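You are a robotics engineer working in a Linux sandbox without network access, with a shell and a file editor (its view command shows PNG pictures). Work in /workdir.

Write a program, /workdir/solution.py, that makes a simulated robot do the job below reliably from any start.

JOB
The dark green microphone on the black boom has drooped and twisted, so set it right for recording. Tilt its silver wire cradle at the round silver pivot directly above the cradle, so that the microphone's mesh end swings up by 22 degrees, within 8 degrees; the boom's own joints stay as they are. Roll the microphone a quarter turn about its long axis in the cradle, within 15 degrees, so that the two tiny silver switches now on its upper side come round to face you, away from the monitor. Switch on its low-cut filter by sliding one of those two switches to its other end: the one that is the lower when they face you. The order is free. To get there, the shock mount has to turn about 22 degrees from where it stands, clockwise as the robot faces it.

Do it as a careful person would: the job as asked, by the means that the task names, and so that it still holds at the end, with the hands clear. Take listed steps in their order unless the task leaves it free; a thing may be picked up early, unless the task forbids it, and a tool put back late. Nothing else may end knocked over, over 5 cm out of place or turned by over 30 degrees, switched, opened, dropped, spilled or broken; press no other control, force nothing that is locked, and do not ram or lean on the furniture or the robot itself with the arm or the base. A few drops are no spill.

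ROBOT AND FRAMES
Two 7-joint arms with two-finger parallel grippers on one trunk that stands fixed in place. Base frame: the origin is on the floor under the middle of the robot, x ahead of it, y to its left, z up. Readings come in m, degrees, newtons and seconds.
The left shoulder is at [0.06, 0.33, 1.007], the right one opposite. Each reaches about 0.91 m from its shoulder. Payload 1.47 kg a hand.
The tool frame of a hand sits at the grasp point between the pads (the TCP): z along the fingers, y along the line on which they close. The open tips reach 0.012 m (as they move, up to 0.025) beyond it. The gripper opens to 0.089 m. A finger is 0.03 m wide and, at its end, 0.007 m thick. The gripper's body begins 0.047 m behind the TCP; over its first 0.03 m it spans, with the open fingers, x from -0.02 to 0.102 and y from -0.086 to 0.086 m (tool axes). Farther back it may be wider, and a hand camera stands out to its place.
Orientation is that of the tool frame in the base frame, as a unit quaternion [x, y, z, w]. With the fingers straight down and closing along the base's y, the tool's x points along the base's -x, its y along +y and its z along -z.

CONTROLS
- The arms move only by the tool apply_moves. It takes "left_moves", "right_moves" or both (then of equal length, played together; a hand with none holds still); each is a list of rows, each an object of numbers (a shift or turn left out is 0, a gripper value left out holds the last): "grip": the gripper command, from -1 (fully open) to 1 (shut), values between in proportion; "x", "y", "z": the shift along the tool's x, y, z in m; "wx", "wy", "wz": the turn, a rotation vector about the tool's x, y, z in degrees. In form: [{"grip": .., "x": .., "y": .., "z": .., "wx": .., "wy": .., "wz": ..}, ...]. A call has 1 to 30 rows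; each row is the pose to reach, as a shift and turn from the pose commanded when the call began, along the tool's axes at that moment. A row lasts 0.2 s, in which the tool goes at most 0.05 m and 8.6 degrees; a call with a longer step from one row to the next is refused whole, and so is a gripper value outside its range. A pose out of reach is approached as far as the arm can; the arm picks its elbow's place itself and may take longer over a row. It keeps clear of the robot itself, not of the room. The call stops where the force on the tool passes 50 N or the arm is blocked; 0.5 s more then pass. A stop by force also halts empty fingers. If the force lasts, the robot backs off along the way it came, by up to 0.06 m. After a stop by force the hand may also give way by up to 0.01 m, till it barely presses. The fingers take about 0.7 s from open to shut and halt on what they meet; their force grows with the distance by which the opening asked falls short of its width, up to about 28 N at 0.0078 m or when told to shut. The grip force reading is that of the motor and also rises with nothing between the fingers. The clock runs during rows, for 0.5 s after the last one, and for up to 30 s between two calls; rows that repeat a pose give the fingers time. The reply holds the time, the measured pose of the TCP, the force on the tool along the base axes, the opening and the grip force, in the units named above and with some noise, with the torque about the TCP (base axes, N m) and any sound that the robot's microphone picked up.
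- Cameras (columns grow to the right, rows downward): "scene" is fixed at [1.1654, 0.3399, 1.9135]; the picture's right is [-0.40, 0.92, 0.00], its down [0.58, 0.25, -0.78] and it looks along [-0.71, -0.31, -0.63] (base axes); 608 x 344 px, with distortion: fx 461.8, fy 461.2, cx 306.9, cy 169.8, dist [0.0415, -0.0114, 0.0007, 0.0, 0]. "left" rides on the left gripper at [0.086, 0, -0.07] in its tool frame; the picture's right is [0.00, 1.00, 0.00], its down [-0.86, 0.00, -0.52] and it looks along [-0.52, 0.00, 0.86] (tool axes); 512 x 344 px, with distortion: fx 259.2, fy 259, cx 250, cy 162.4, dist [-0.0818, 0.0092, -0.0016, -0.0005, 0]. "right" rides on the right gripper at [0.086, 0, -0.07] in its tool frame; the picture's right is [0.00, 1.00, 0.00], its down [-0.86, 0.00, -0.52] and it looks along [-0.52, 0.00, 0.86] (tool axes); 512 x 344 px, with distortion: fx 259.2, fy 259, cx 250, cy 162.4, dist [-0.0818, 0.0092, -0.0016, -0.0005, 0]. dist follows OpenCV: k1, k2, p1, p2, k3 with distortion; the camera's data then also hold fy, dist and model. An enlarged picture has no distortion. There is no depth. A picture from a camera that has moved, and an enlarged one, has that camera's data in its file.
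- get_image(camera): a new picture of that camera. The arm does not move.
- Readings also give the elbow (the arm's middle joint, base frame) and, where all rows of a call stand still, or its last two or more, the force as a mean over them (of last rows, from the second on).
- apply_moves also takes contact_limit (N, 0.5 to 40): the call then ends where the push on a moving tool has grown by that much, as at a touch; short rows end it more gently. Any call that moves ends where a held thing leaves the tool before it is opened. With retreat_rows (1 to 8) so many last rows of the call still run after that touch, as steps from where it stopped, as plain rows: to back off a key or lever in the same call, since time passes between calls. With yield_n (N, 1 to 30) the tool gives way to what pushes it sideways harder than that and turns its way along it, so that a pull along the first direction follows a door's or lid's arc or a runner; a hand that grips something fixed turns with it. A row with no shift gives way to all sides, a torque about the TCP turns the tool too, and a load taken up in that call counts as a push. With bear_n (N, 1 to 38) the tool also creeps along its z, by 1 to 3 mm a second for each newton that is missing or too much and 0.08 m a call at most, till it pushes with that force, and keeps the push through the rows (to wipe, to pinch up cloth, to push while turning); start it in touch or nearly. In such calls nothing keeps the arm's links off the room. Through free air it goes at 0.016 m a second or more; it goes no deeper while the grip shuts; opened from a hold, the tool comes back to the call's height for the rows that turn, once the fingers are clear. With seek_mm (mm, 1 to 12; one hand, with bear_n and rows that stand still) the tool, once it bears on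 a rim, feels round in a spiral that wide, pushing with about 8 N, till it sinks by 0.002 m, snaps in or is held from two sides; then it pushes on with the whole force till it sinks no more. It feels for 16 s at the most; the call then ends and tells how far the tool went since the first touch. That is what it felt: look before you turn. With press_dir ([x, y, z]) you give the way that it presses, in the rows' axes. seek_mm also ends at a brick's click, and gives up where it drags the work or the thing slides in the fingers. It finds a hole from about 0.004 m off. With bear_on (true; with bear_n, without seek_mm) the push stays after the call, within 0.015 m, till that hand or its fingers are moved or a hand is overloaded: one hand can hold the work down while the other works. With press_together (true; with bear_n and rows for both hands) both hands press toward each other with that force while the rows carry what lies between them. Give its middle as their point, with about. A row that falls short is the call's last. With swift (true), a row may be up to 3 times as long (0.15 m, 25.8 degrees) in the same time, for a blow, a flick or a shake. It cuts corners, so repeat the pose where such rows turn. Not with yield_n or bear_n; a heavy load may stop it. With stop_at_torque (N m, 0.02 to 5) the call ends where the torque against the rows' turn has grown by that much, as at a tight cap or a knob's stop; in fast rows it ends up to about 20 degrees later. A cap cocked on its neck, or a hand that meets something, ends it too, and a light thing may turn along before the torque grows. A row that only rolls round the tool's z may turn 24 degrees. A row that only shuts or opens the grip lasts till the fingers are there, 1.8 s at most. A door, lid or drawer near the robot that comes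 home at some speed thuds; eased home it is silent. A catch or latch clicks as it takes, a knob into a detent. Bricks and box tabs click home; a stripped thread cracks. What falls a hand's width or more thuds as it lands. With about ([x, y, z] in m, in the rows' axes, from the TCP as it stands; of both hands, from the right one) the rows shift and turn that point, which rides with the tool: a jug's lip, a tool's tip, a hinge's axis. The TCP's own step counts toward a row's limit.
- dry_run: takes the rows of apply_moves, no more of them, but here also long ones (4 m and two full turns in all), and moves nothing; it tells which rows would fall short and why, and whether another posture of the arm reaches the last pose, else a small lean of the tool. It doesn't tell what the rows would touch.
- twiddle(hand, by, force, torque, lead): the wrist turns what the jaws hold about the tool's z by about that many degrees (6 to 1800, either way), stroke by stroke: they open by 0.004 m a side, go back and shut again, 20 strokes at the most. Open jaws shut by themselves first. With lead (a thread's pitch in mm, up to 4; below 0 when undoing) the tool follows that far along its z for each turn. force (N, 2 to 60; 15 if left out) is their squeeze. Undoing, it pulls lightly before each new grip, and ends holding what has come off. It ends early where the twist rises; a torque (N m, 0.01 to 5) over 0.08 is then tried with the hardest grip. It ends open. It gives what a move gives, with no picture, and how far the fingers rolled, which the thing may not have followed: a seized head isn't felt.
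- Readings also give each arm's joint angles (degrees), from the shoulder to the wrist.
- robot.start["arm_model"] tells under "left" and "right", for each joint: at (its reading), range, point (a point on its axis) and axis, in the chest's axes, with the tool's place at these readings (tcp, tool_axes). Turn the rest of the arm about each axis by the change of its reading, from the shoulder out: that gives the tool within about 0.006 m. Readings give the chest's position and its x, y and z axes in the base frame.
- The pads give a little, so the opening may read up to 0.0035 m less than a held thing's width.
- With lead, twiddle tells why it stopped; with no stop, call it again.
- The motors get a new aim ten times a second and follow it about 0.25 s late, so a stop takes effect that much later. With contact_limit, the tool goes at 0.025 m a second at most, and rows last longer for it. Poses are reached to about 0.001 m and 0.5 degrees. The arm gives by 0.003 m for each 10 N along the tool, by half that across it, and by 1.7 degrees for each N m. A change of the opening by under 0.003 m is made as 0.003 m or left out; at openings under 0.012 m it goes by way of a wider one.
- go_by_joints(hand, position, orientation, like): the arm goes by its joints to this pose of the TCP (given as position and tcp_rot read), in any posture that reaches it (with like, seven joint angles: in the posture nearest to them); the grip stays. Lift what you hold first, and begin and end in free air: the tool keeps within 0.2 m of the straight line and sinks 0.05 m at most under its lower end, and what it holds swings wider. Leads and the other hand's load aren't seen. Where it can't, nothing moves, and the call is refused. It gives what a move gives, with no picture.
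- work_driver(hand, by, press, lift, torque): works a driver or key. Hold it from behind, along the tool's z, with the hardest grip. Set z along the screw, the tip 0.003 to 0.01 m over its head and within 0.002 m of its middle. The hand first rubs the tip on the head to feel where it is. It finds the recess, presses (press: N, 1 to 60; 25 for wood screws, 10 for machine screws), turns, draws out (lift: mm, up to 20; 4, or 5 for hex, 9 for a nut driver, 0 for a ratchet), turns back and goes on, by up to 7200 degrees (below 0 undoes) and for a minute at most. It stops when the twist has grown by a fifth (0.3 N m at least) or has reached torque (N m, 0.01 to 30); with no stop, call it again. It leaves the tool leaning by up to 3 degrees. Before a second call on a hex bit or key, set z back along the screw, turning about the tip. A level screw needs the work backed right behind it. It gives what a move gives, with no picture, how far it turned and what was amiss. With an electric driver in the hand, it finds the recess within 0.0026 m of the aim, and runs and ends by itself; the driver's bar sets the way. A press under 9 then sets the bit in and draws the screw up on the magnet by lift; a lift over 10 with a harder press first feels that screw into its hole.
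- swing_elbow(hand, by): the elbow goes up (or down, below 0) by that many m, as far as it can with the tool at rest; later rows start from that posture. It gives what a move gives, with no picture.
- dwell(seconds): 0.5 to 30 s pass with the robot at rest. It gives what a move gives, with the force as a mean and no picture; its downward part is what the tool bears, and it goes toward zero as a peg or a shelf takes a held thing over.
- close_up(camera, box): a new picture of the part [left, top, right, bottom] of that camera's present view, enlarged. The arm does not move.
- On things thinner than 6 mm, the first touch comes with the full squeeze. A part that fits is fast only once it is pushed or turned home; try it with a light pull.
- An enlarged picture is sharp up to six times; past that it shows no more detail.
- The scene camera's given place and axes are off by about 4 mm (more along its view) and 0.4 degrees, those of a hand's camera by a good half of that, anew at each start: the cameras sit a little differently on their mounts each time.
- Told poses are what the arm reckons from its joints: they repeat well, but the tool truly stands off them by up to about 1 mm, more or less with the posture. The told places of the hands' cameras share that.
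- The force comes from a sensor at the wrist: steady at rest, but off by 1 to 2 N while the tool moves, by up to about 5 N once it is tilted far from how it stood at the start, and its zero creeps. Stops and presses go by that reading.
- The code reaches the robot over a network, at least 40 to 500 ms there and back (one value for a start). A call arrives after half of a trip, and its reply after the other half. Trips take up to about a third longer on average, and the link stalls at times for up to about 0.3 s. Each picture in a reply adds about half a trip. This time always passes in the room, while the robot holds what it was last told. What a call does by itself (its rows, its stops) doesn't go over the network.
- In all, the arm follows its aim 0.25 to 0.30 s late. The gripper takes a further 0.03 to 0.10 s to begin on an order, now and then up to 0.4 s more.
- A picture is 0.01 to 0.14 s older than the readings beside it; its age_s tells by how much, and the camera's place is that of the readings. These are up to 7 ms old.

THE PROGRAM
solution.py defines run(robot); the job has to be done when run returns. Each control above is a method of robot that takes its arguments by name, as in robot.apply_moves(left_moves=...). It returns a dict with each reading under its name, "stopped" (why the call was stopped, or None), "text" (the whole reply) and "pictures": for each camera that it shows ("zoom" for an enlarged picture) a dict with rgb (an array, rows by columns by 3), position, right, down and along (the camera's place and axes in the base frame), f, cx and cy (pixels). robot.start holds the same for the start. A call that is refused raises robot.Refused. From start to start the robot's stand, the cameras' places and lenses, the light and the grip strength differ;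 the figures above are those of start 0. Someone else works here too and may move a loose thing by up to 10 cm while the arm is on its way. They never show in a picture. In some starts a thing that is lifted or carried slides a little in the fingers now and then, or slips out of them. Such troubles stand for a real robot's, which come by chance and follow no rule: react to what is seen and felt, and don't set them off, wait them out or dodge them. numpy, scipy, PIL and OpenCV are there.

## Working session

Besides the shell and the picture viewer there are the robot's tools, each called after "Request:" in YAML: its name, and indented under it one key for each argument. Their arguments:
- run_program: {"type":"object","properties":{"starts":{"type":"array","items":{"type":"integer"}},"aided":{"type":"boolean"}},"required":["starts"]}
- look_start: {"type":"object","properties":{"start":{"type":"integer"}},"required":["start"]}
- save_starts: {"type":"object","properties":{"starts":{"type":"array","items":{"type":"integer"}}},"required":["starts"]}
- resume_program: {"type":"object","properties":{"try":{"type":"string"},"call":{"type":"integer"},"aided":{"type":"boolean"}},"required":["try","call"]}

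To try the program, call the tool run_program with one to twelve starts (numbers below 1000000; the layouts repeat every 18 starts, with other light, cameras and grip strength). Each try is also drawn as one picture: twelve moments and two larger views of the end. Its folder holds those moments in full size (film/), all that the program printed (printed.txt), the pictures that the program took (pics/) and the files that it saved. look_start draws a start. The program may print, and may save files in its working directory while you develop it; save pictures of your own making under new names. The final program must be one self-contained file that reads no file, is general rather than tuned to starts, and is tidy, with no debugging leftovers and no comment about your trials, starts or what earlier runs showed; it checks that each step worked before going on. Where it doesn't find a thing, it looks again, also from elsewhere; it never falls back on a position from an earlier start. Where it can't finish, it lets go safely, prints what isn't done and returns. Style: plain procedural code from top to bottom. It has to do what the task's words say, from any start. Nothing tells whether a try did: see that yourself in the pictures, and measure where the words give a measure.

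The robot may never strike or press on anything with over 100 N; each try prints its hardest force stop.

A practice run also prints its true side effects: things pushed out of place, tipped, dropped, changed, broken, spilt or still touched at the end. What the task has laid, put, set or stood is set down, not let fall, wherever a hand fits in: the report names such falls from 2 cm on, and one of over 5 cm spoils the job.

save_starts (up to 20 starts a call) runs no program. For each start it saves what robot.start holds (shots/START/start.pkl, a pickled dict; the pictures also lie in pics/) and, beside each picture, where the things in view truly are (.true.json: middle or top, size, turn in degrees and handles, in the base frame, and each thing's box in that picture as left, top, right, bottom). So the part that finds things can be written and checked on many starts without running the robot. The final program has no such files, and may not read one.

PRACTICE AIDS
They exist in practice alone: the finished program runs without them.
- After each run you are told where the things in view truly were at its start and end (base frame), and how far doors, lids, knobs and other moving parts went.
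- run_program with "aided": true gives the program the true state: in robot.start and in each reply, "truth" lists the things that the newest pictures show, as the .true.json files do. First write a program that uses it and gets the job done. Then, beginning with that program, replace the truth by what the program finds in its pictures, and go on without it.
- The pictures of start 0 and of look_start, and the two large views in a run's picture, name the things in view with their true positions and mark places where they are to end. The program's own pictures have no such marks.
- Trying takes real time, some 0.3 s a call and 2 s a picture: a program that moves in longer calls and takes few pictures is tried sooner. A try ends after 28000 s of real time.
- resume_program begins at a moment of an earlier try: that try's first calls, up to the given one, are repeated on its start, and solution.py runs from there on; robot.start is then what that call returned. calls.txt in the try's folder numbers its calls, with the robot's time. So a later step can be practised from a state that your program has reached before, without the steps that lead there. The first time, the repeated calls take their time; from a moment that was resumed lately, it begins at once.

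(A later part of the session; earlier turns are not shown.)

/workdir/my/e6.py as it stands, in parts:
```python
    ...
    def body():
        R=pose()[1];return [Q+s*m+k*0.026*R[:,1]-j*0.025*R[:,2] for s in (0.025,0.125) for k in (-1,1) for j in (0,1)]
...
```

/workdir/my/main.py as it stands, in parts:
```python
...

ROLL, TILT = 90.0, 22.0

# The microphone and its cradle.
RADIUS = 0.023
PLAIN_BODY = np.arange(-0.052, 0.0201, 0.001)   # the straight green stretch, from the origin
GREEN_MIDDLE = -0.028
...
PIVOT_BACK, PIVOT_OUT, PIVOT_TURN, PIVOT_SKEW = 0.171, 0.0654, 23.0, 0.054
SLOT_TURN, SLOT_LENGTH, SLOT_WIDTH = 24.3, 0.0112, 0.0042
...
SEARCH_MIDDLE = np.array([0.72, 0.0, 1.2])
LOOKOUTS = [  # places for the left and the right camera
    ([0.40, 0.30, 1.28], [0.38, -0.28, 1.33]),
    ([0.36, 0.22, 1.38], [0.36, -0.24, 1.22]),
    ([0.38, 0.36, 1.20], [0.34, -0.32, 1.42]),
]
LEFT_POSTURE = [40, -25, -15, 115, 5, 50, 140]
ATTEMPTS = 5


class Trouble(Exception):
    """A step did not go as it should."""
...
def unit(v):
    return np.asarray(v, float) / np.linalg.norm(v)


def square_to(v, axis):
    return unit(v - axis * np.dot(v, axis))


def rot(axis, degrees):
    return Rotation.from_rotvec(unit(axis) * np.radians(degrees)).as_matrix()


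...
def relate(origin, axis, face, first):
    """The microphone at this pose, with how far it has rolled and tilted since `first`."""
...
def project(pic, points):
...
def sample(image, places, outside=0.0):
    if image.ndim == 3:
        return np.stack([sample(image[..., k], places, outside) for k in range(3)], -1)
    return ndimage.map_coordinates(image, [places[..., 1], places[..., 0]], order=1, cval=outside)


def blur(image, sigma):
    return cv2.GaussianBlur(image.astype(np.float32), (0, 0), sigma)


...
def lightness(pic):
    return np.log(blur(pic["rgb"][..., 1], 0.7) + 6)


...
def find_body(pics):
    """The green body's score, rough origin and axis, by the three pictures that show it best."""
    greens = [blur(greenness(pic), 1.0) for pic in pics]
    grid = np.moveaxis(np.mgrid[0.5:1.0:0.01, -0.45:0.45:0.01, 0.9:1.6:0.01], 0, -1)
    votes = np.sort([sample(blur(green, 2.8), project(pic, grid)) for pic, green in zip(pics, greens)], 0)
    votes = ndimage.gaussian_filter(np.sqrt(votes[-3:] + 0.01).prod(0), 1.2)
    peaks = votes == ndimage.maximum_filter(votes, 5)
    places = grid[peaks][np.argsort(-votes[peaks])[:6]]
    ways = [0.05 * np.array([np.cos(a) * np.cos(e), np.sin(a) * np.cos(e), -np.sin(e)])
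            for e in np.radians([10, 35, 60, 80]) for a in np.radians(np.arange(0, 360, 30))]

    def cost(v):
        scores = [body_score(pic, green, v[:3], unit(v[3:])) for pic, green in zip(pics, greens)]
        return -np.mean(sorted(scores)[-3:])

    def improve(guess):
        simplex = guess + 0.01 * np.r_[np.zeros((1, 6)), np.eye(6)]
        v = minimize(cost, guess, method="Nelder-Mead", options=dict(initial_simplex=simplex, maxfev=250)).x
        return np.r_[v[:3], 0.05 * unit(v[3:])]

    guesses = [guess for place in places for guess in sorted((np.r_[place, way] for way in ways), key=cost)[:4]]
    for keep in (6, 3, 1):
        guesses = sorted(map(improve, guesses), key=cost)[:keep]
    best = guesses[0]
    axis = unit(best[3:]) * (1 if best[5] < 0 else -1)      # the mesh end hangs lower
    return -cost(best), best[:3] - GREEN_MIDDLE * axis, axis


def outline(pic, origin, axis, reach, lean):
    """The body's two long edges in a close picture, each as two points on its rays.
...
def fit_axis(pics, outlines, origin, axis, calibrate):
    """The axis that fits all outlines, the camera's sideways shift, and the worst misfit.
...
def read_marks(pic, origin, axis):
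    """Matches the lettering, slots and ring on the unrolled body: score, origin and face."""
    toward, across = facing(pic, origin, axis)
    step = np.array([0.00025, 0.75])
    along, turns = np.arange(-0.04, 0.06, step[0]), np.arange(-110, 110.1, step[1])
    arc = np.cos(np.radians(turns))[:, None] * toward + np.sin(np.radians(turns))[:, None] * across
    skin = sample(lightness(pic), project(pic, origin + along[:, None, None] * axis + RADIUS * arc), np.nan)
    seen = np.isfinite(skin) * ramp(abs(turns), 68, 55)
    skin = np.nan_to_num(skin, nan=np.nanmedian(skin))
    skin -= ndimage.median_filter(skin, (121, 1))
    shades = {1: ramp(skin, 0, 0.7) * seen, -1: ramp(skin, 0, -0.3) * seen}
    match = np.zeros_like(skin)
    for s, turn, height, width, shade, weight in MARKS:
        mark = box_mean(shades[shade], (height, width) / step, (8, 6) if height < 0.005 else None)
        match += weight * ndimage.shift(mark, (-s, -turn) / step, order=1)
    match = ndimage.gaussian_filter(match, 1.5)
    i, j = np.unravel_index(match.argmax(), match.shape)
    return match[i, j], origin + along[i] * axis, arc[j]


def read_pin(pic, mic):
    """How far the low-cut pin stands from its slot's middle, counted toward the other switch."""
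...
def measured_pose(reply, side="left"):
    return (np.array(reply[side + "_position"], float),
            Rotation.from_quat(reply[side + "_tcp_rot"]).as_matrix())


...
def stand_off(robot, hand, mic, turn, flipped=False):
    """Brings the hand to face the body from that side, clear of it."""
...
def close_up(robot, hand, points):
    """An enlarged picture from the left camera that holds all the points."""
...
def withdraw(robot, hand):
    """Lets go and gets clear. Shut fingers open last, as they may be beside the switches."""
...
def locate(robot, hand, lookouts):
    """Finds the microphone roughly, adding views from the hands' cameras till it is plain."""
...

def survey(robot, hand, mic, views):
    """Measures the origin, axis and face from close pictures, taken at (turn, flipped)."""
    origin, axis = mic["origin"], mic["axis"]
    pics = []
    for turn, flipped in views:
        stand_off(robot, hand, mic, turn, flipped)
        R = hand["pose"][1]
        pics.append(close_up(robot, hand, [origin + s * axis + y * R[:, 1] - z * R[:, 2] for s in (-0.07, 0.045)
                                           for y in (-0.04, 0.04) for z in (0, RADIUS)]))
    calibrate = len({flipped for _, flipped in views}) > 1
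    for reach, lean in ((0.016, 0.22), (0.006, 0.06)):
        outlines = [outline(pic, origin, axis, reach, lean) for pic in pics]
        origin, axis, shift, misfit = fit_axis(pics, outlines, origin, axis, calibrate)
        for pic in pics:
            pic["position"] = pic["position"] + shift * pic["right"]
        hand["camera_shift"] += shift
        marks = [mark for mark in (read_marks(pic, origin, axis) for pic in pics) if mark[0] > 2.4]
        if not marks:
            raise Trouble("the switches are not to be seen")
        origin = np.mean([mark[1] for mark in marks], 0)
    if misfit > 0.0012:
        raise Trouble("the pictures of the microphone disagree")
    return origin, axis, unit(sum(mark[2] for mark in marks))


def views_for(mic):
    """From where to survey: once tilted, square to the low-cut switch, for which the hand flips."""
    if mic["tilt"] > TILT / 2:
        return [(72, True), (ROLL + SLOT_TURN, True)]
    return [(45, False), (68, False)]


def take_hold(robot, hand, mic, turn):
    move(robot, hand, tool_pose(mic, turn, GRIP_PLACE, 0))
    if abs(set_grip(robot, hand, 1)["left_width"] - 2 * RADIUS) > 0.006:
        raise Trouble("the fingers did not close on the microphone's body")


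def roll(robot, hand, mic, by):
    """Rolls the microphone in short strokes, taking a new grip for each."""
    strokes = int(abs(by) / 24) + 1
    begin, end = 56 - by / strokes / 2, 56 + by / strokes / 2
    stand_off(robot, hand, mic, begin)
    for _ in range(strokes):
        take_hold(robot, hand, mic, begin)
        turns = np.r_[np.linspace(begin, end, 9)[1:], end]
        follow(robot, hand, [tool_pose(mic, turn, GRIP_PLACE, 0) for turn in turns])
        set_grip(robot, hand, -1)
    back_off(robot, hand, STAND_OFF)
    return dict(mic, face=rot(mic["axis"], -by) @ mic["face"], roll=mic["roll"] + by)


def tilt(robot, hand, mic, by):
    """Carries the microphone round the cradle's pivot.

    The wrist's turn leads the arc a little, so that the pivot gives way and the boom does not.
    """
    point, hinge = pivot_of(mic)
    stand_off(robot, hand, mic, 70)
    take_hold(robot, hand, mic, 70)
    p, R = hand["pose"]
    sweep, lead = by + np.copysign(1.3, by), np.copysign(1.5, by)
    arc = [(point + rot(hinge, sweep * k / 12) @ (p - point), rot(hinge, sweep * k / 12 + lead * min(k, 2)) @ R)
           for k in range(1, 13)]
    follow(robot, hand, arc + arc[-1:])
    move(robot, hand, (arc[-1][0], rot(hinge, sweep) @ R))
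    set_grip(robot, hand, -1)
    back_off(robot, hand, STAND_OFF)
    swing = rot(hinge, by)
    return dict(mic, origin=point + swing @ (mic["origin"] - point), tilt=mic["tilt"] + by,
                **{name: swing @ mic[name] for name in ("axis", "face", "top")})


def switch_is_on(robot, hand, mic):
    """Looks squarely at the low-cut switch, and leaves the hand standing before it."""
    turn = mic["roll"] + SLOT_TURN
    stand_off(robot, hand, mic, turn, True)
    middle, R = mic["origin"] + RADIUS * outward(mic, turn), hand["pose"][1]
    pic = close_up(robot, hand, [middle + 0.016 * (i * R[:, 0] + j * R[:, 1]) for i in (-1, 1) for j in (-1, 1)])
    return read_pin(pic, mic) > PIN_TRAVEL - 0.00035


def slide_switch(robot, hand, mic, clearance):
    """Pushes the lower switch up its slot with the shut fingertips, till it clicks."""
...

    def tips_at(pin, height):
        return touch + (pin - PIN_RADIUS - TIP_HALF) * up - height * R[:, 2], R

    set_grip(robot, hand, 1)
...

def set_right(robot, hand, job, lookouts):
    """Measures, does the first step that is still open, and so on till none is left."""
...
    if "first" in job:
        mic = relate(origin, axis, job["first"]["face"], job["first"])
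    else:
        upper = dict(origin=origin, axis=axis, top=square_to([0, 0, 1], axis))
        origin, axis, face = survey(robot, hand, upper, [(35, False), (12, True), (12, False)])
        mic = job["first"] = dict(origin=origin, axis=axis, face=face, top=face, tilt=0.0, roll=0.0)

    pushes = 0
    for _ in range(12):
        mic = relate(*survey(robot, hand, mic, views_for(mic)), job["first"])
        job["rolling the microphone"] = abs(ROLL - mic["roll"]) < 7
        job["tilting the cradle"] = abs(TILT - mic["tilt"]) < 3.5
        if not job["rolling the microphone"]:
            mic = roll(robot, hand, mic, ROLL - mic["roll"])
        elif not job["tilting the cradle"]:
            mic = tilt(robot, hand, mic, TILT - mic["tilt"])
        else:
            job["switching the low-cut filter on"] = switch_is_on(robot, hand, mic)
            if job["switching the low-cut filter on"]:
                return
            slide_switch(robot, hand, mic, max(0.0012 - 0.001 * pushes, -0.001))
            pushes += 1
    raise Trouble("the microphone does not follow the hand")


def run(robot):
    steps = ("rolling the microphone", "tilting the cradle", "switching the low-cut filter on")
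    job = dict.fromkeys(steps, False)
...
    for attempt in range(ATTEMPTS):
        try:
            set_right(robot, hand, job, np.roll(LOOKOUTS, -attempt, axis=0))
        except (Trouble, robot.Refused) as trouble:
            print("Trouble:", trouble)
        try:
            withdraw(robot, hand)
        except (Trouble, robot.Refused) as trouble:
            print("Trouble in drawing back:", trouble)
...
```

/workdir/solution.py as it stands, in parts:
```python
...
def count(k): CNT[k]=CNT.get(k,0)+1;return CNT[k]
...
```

```bash
cd /workdir; python3 - <<'E'
s=open('my/main.py').read()
def rep(a,b):
    global s
    assert s.count(a)==1,(s.count(a),a)
    s=s.replace(a,b)
def between(a,b,new):
    global s
    i=s.index(a);j=s.index(b,i) if b else len(s)
    s=s[:i]+new+s[j:]
between('def survey(','def views_for(','''def survey(robot, hand, mic, views):
    """Measures the origin, axis and face from close pictures, taken at each (turn, flipped)."""
    origin, axis = mic["origin"], mic["axis"]
    pics = []
    for turn, flipped in views:
        stand_off(robot, hand, mic, turn, flipped)
        R = hand["pose"][1]
        corners = [origin + s * axis + y * R[:, 1] - z * R[:, 2]
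                   for s in (-0.07, 0.045) for y in (-0.04, 0.04) for z in (0, RADIUS)]
        pics.append(close_up(robot, hand, corners))

    calibrate = len({flipped for _, flipped in views}) > 1
    camera_shift = hand["camera_shift"]
    for reach, lean in ((0.016, 0.22), (0.006, 0.06)):
        outlines = [outline(pic, origin, axis, reach, lean) for pic in pics]
        origin, axis, shift, misfit = fit_axis(pics, outlines, origin, axis, calibrate)
        camera_shift += shift
        for pic in pics:
            pic["position"] = pic["position"] + shift * pic["right"]
        matches = [read_marks(pic, origin, axis) for pic in pics]
        marks = [(place, face) for score, place, face in matches if score > 2.4]
        if not marks:
            raise Trouble("the switches are not to be seen")
        origin, face = np.mean(marks, 0)
    if misfit > 0.0012:
        raise Trouble("the pictures of the microphone disagree")
    hand["camera_shift"] = camera_shift
    return origin, axis, unit(face)


''')
between('def views_for(','def take_hold(','''def views_for(mic):
    """From where to survey. Once it is tilted, the hand flips to reach round to the switches."""
    if mic["tilt"] > TILT / 2:
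        return [(TILT_GRIP_TURN, True), (ROLL + SLOT_TURN, True)]
    return [(ROLL_GRIP_TURN - STROKE / 2, False), (ROLL_GRIP_TURN + STROKE / 2, False)]


''')
rep('''    strokes = int(abs(by) / 24) + 1
    begin, end = 56 - by / strokes / 2, 56 + by / strokes / 2
''','''    strokes = int(abs(by) / STROKE) + 1
    begin, end = ROLL_GRIP_TURN - by / strokes / 2, ROLL_GRIP_TURN + by / strokes / 2
''')
rep('''    stand_off(robot, hand, mic, 70)
    take_hold(robot, hand, mic, 70)''','''    stand_off(robot, hand, mic, TILT_GRIP_TURN)
    take_hold(robot, hand, mic, TILT_GRIP_TURN)''')
rep('''    The wrist's turn leads the arc a little, so that the pivot gives way and the boom does not.
''','''    The wrist's turn leads the arc a little, so that the pivot gives way and the boom does not,
    and the arc is a little longer than asked, for what the arm gives.
''')
rep('''    arc = [(point + rot(hinge, sweep * k / 12) @ (p - point), rot(hinge, sweep * k / 12 + lead * min(k, 2)) @ R)
           for k in range(1, 13)]''','''    arc = [(point + rot(hinge, sweep * k / 12) @ (p - point),
            rot(hinge, sweep * k / 12 + lead * min(k, 2)) @ R) for k in range(1, 13)]''')
rep('''SEARCH_MIDDLE = np.array([0.72, 0.0, 1.2])
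''','''ROLL_GRIP_TURN, TILT_GRIP_TURN, STROKE = 56, 70, 24     # within the left wrist's range
SEARCH_MIDDLE = np.array([0.72, 0.0, 1.2])      # the space in front, above the desk
''')
rep('''    pic = close_up(robot, hand, [middle + 0.016 * (i * R[:, 0] + j * R[:, 1]) for i in (-1, 1) for j in (-1, 1)])
    return read_pin(pic, mic) >''','''    corners = [middle + 0.016 * (i * R[:, 0] + j * R[:, 1]) for i in (-1, 1) for j in (-1, 1)]
    return read_pin(close_up(robot, hand, corners), mic) >''')
rep('''    def tips_at(pin, height):
''','''    def tips_at(pin, height):
        """The pose with the tips against a pin at that place, that high above the body."""
''')
between('def set_right(',None,'''def set_right(robot, hand, job, lookouts):
    """Measures, does the first step that is still open, and so on till none is left."""
    origin, axis = locate(robot, hand, lookouts)
    if job["first"] is None:
        rough = dict(origin=origin, axis=axis, top=square_to([0, 0, 1], axis))
        origin, axis, face = survey(robot, hand, rough, [(35, False), (12, True), (12, False)])
        job["first"] = dict(origin=origin, axis=axis, face=face, top=face)
    mic = relate(origin, axis, job["first"]["face"], job["first"])

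    done, clearance = job["done"], 0.0012
    for _ in range(12):
        mic = relate(*survey(robot, hand, mic, views_for(mic)), job["first"])
        done["roll"] = abs(ROLL - mic["roll"]) < 7
        done["tilt"] = abs(TILT - mic["tilt"]) < 3.5
        if not done["roll"]:
            mic = roll(robot, hand, mic, ROLL - mic["roll"])
        elif not done["tilt"]:
            mic = tilt(robot, hand, mic, TILT - mic["tilt"])
        elif not switch_is_on(robot, hand, mic):
            slide_switch(robot, hand, mic, clearance)
            clearance = max(clearance - 0.001, -0.001)      # a further push goes deeper
        else:
            done["switch"] = True
            print("Rolled by %.0f and tilted by %.0f degrees; the low-cut filter is on."
                  % (mic["roll"], mic["tilt"]))
            return
    raise Trouble("the microphone does not follow the hand")


def run(robot):
    job = dict(first=None, done=dict.fromkeys(STEPS, False))
    hand = dict(reply=robot.start, pose=measured_pose(robot.start), camera_shift=0.0, near=None)
    for attempt in range(ATTEMPTS):
        try:
            set_right(robot, hand, job, np.roll(LOOKOUTS, -attempt, axis=0))
        except (Trouble, robot.Refused, ValueError) as trouble:
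            print("Trouble:", trouble)
        try:
            withdraw(robot, hand)
        except (Trouble, robot.Refused) as trouble:
            print("Trouble in drawing back:", trouble)
        if all(job["done"].values()):
            return
    print("Not done:", "; ".join(STEPS[step] for step in STEPS if not job["done"][step]))
''')
rep('''ROLL, TILT = 90.0, 22.0
''','''ROLL, TILT = 90.0, 22.0
STEPS = dict(roll="rolling the microphone", tilt="tilting the cradle",
             switch="switching the low-cut filter on")
ATTEMPTS = 5
''')
rep('''140]
ATTEMPTS = 5''','140]')
open('my/main.py','w').write(s)
E
cp my/main.py solution.py; python3 -c "import solution"; python3 -m pyflakes solution.py 2>&1 | head; awk 'length>105{print FILENAME": "FNR": "length}' solution.py; wc -l solution.py; sed -n '1,62p;300,420p' solution.py
```

```text
python3.13: No module named pyflakes
solution.py: 175: 106
solution.py: 188: 108
solution.py: 191: 112
solution.py: 285: 108
solution.py: 304: 106
599 solution.py
"""Sets the microphone right: rolls it, tilts its cradle up and slides its low-cut switch on.

The microphone is described by `origin` (on its long axis, level with the switches), `axis`
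(toward the mesh), `face` (through the FRONT mark, midway between the switches) and `top`
(fixed to the cradle: where the switches pointed at first). A `turn` is an angle round the
axis, counted from `top` toward the robot. The left hand does the work. It is `flipped` when
its camera is on the cradle's side rather than the mesh's. Lengths in m, angles in degrees.
"""
import cv2
import numpy as np
from scipy import ndimage
from scipy.optimize import least_squares, minimize
from scipy.spatial.transform import Rotation

ROLL, TILT = 90.0, 22.0
STEPS = dict(roll="rolling the microphone", tilt="tilting the cradle",
             switch="switching the low-cut filter on")
ATTEMPTS = 5

# The microphone and its cradle.
RADIUS = 0.023
PLAIN_BODY = np.arange(-0.052, 0.0201, 0.001)   # the straight green stretch, from the origin
GREEN_MIDDLE = -0.028
GRIP_PLACE = -0.0305
PIVOT_BACK, PIVOT_OUT, PIVOT_TURN, PIVOT_SKEW = 0.171, 0.0654, 23.0, 0.054
SLOT_TURN, SLOT_LENGTH, SLOT_WIDTH = 24.3, 0.0112, 0.0042
PIN_RADIUS, PIN_HEIGHT, PIN_TRAVEL = 0.0018, 0.0045, 0.003
MARKS = [  # along, turn, height, width, light (1) or dark (-1), weight
    (0.0177, 0, 0.0028, 30, 1, 2.0),            # FRONT
    (-0.0054, -SLOT_TURN, 0.0023, 22, 1, 1.0),  # the switches' labels
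    (-0.0054, SLOT_TURN, 0.0023, 22, 1, 1.0),
    (0, -SLOT_TURN, SLOT_WIDTH, 28, -1, 0.7),   # their slots
    (0, SLOT_TURN, SLOT_WIDTH, 28, -1, 0.7),
    (0.0295, 0, 0.006, 60, -1, 1.0),            # the black ring under the mesh
]

# The robot.
TIP_REACH, TIP_HALF = 0.0232, 0.0062            # the shut fingertips
STAND_OFF, WELL_CLEAR = 0.125, 0.225            # from the microphone's axis
ROLL_GRIP_TURN, TILT_GRIP_TURN, STROKE = 56, 70, 24     # within the left wrist's range
SEARCH_MIDDLE = np.array([0.72, 0.0, 1.2])      # the space in front, above the desk
LOOKOUTS = [  # places for the left and the right camera
    ([0.40, 0.30, 1.28], [0.38, -0.28, 1.33]),
    ([0.36, 0.22, 1.38], [0.36, -0.24, 1.22]),
    ([0.38, 0.36, 1.20], [0.34, -0.32, 1.42]),
]
LEFT_POSTURE = [40, -25, -15, 115, 5, 50, 140]


class Trouble(Exception):
    """A step did not go as it should."""


# ---------------------------------------------------------------- geometry

def unit(v):
    return np.asarray(v, float) / np.linalg.norm(v)


def square_to(v, axis):
    return unit(v - axis * np.dot(v, axis))

    """How far the low-cut pin stands from its slot's middle, counted toward the other switch."""
    out = outward(mic, mic["roll"] + SLOT_TURN)
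    step = 0.0001
    span = np.arange(-0.014, 0.014, step)
    plane = mic["origin"] + span[:, None, None] * mic["axis"] + span[:, None] * np.cross(mic["axis"], out)
    light = lightness(pic)
    low, high = (sample(light, project(pic, plane + (RADIUS + height) * out), np.median(light))
                 for height in (0, PIN_HEIGHT))
    low, high = (layer - np.median(layer, 0) for layer in (low, high))
    slot = box_mean(ramp(low, -0.05, -0.3), (SLOT_WIDTH / step, SLOT_LENGTH / step), (6, 6))
    row, middle = np.unravel_index(slot.argmax(), slot.shape)
    radii = np.hypot(*np.mgrid[-28:29, -28:29]) * step
    disc, rim = radii < PIN_RADIUS, (radii >= PIN_RADIUS) & (radii < 1.5 * PIN_RADIUS)
    pin = cv2.filter2D(ramp(high, 0, 0.8), -1, disc / disc.sum() - rim / rim.sum())
    pin *= (abs(span - span[row]) < 0.0012)[:, None] * (abs(span - span[middle]) < SLOT_LENGTH / 2)
    place = np.unravel_index(pin.argmax(), pin.shape)[1]
    if slot.max() < 0.3 or pin.max() < 0.2:
        raise Trouble("the low-cut switch is not to be seen")
    return span[place] - span[middle]


# ---------------------------------------------------------------- the arms

def measured_pose(reply, side="left"):
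    return (np.array(reply[side + "_position"], float),
            Rotation.from_quat(reply[side + "_tcp_rot"]).as_matrix())


def camera_mount(start, side):
    """A hand camera's place and axes (right, down, along) in its tool frame."""
    p, R = measured_pose(start, side)
    pic = start["pictures"][side]
    return R.T @ (pic["position"] - p), R.T @ np.c_[pic["right"], pic["down"], pic["along"]]


def lookout_pose(start, side, place, up):
    offset, axes = camera_mount(start, side)
    R = frame(SEARCH_MIDDLE - place, np.array(up)) @ frame(axes[:, 2], -axes[:, 1]).T
    return place - R @ offset, R


def swing_to(robot, side, pose, like=None):
    """Takes an arm to the pose by its joints, through free air."""
    posture = {} if like is None else {"like": [float(angle) for angle in like]}
    reply = robot.go_by_joints(hand=side, position=pose[0].tolist(),
                               orientation=Rotation.from_matrix(pose[1]).as_quat().tolist(), **posture)
    if reply["stopped"]:
        raise Trouble("the %s arm was stopped (%s)" % (side, reply["stopped"]))
    return reply


def follow(robot, hand, poses, grip=None):
    """Takes the left hand through the poses and checks that it arrives."""
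    for k in range(0, len(poses), 30):
        p0, R0 = hand["pose"]
        rows = [dict(zip(("x", "y", "z", "wx", "wy", "wz"),
                         np.r_[R0.T @ (p - p0), rotation_vector(R0.T @ R)].tolist()))
                for p, R in poses[k:k + 30]]
        if grip is not None:
            rows[0]["grip"] = grip
        reply = hand["reply"] = robot.apply_moves(left_moves=rows)
        p, R = hand["pose"] = poses[k:k + 30][-1]
        reached = measured_pose(reply)
        short = (np.linalg.norm(reached[0] - p) > 0.006
                 or np.linalg.norm(rotation_vector(R.T @ reached[1])) > 4)
        if reply["stopped"] or short:
            hand["pose"] = reached
            raise Trouble("the hand stopped short (%s)" % (reply["stopped"] or "out of reach"))
    return reply


def move(robot, hand, pose, step=0.025):
    """Takes the left hand straight to the pose."""
    (p0, R0), (p, R) = hand["pose"], pose
    turn = Rotation.from_matrix(R0.T @ R).as_rotvec()
    count = int(max(np.linalg.norm(p - p0) / step, np.degrees(np.linalg.norm(turn)) / 6)) + 1
    poses = [(p0 + (p - p0) * share, R0 @ Rotation.from_rotvec(turn * share).as_matrix())
             for share in np.linspace(0, 1, count + 1)[1:]]
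    return follow(robot, hand, poses + [pose])


def set_grip(robot, hand, grip):
    return follow(robot, hand, [hand["pose"]], grip)


def stand_off(robot, hand, mic, turn, flipped=False):
    """Brings the hand to face the body from that side, clear of it."""
    p, R = tool_pose(mic, turn, 0.02 if flipped else -0.02, STAND_OFF, flipped)
    hand["near"] = mic["origin"]
    if hand["pose"][1][:, 0] @ R[:, 0] < 0:
        # Flip the way in which the wrist has room, and come back the same way.
        move(robot, hand, (p, R @ rot([0, 0, 1], -90 if flipped else 90)))
    move(robot, hand, (p, R))


def close_up(robot, hand, points):
    """An enlarged picture from the left camera that holds all the points."""
    p, R = measured_pose(hand["reply"])
    offset, axes = camera_mount(robot.start, "left")
    camera = dict(robot.start["pictures"]["left"], position=p + R @ offset,
                  **dict(zip(("right", "down", "along"), (R @ axes).T)))
    places = project(camera, np.array(points))
    size = camera["rgb"].shape[1::-1]
    box = np.r_[np.clip(places.min(0), 0, size), np.clip(places.max(0), 0, size)]
    pic = dict(robot.close_up(camera="left", box=[int(edge) for edge in box])["pictures"]["zoom"])
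    pic["position"] = pic["position"] + hand["camera_shift"] * pic["right"]
    return pic


def back_off(robot, hand, distance):
    """Draws the hand back along its fingers, till it is that far from the microphone."""
    p, R = hand["pose"]
    missing = distance - (hand["near"] - p) @ R[:, 2]
    if missing > 0:
        move(robot, hand, (p - missing * R[:, 2], R))


def withdraw(robot, hand):
    """Lets go and gets clear. Shut fingers open last, as they may be beside the switches."""
    if hand["near"] is None:
        return
```

```bash
cd /workdir; python3 - <<'E'
s=open('my/main.py').read()
def rep(a,b):
    global s
    assert s.count(a)==1,(s.count(a),a)
    s=s.replace(a,b)
rep('''GREEN_MIDDLE = -0.028
GRIP_PLACE = -0.0305
PIVOT_BACK,''','''GREEN_MIDDLE = -0.028                           # the middle of all that is green
GRIP_PLACE = -0.0305                            # between the cradle's rods and the switches
PIVOT_BACK,''')
rep('''    votes = np.sort([sample(blur(green, 2.8), project(pic, grid)) for pic, green in zip(pics, greens)], 0)
    votes = ndimage.gaussian_filter(np.sqrt(votes[-3:] + 0.01).prod(0), 1.2)''','''    votes = [sample(blur(green, 2.8), project(pic, grid)) for pic, green in zip(pics, greens)]
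    votes = ndimage.gaussian_filter(np.sqrt(np.sort(votes, 0)[-3:] + 0.01).prod(0), 1.2)''')
rep('''        v = minimize(cost, guess, method="Nelder-Mead", options=dict(initial_simplex=simplex, maxfev=250)).x
''','''        v = minimize(cost, guess, method="Nelder-Mead",
                     options=dict(initial_simplex=simplex, maxfev=250)).x
''')
rep('''    guesses = [guess for place in places for guess in sorted((np.r_[place, way] for way in ways), key=cost)[:4]]
''','''    guesses = [guess for place in places
               for guess in sorted((np.r_[place, way] for way in ways), key=cost)[:4]]
''')
rep('''    skin = sample(lightness(pic), project(pic, origin + along[:, None, None] * axis + RADIUS * arc), np.nan)
''','''    places = project(pic, origin + along[:, None, None] * axis + RADIUS * arc)
    skin = sample(lightness(pic), places, np.nan)
''')
rep('''    plane = mic["origin"] + span[:, None, None] * mic["axis"] + span[:, None] * np.cross(mic["axis"], out)
''','''    up = np.cross(mic["axis"], out)
    plane = mic["origin"] + span[:, None, None] * mic["axis"] + span[:, None] * up
''')
open('my/main.py','w').write(s)
E
cp my/main.py solution.py; python3 -c "import solution"
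```

```text
(no output)
```

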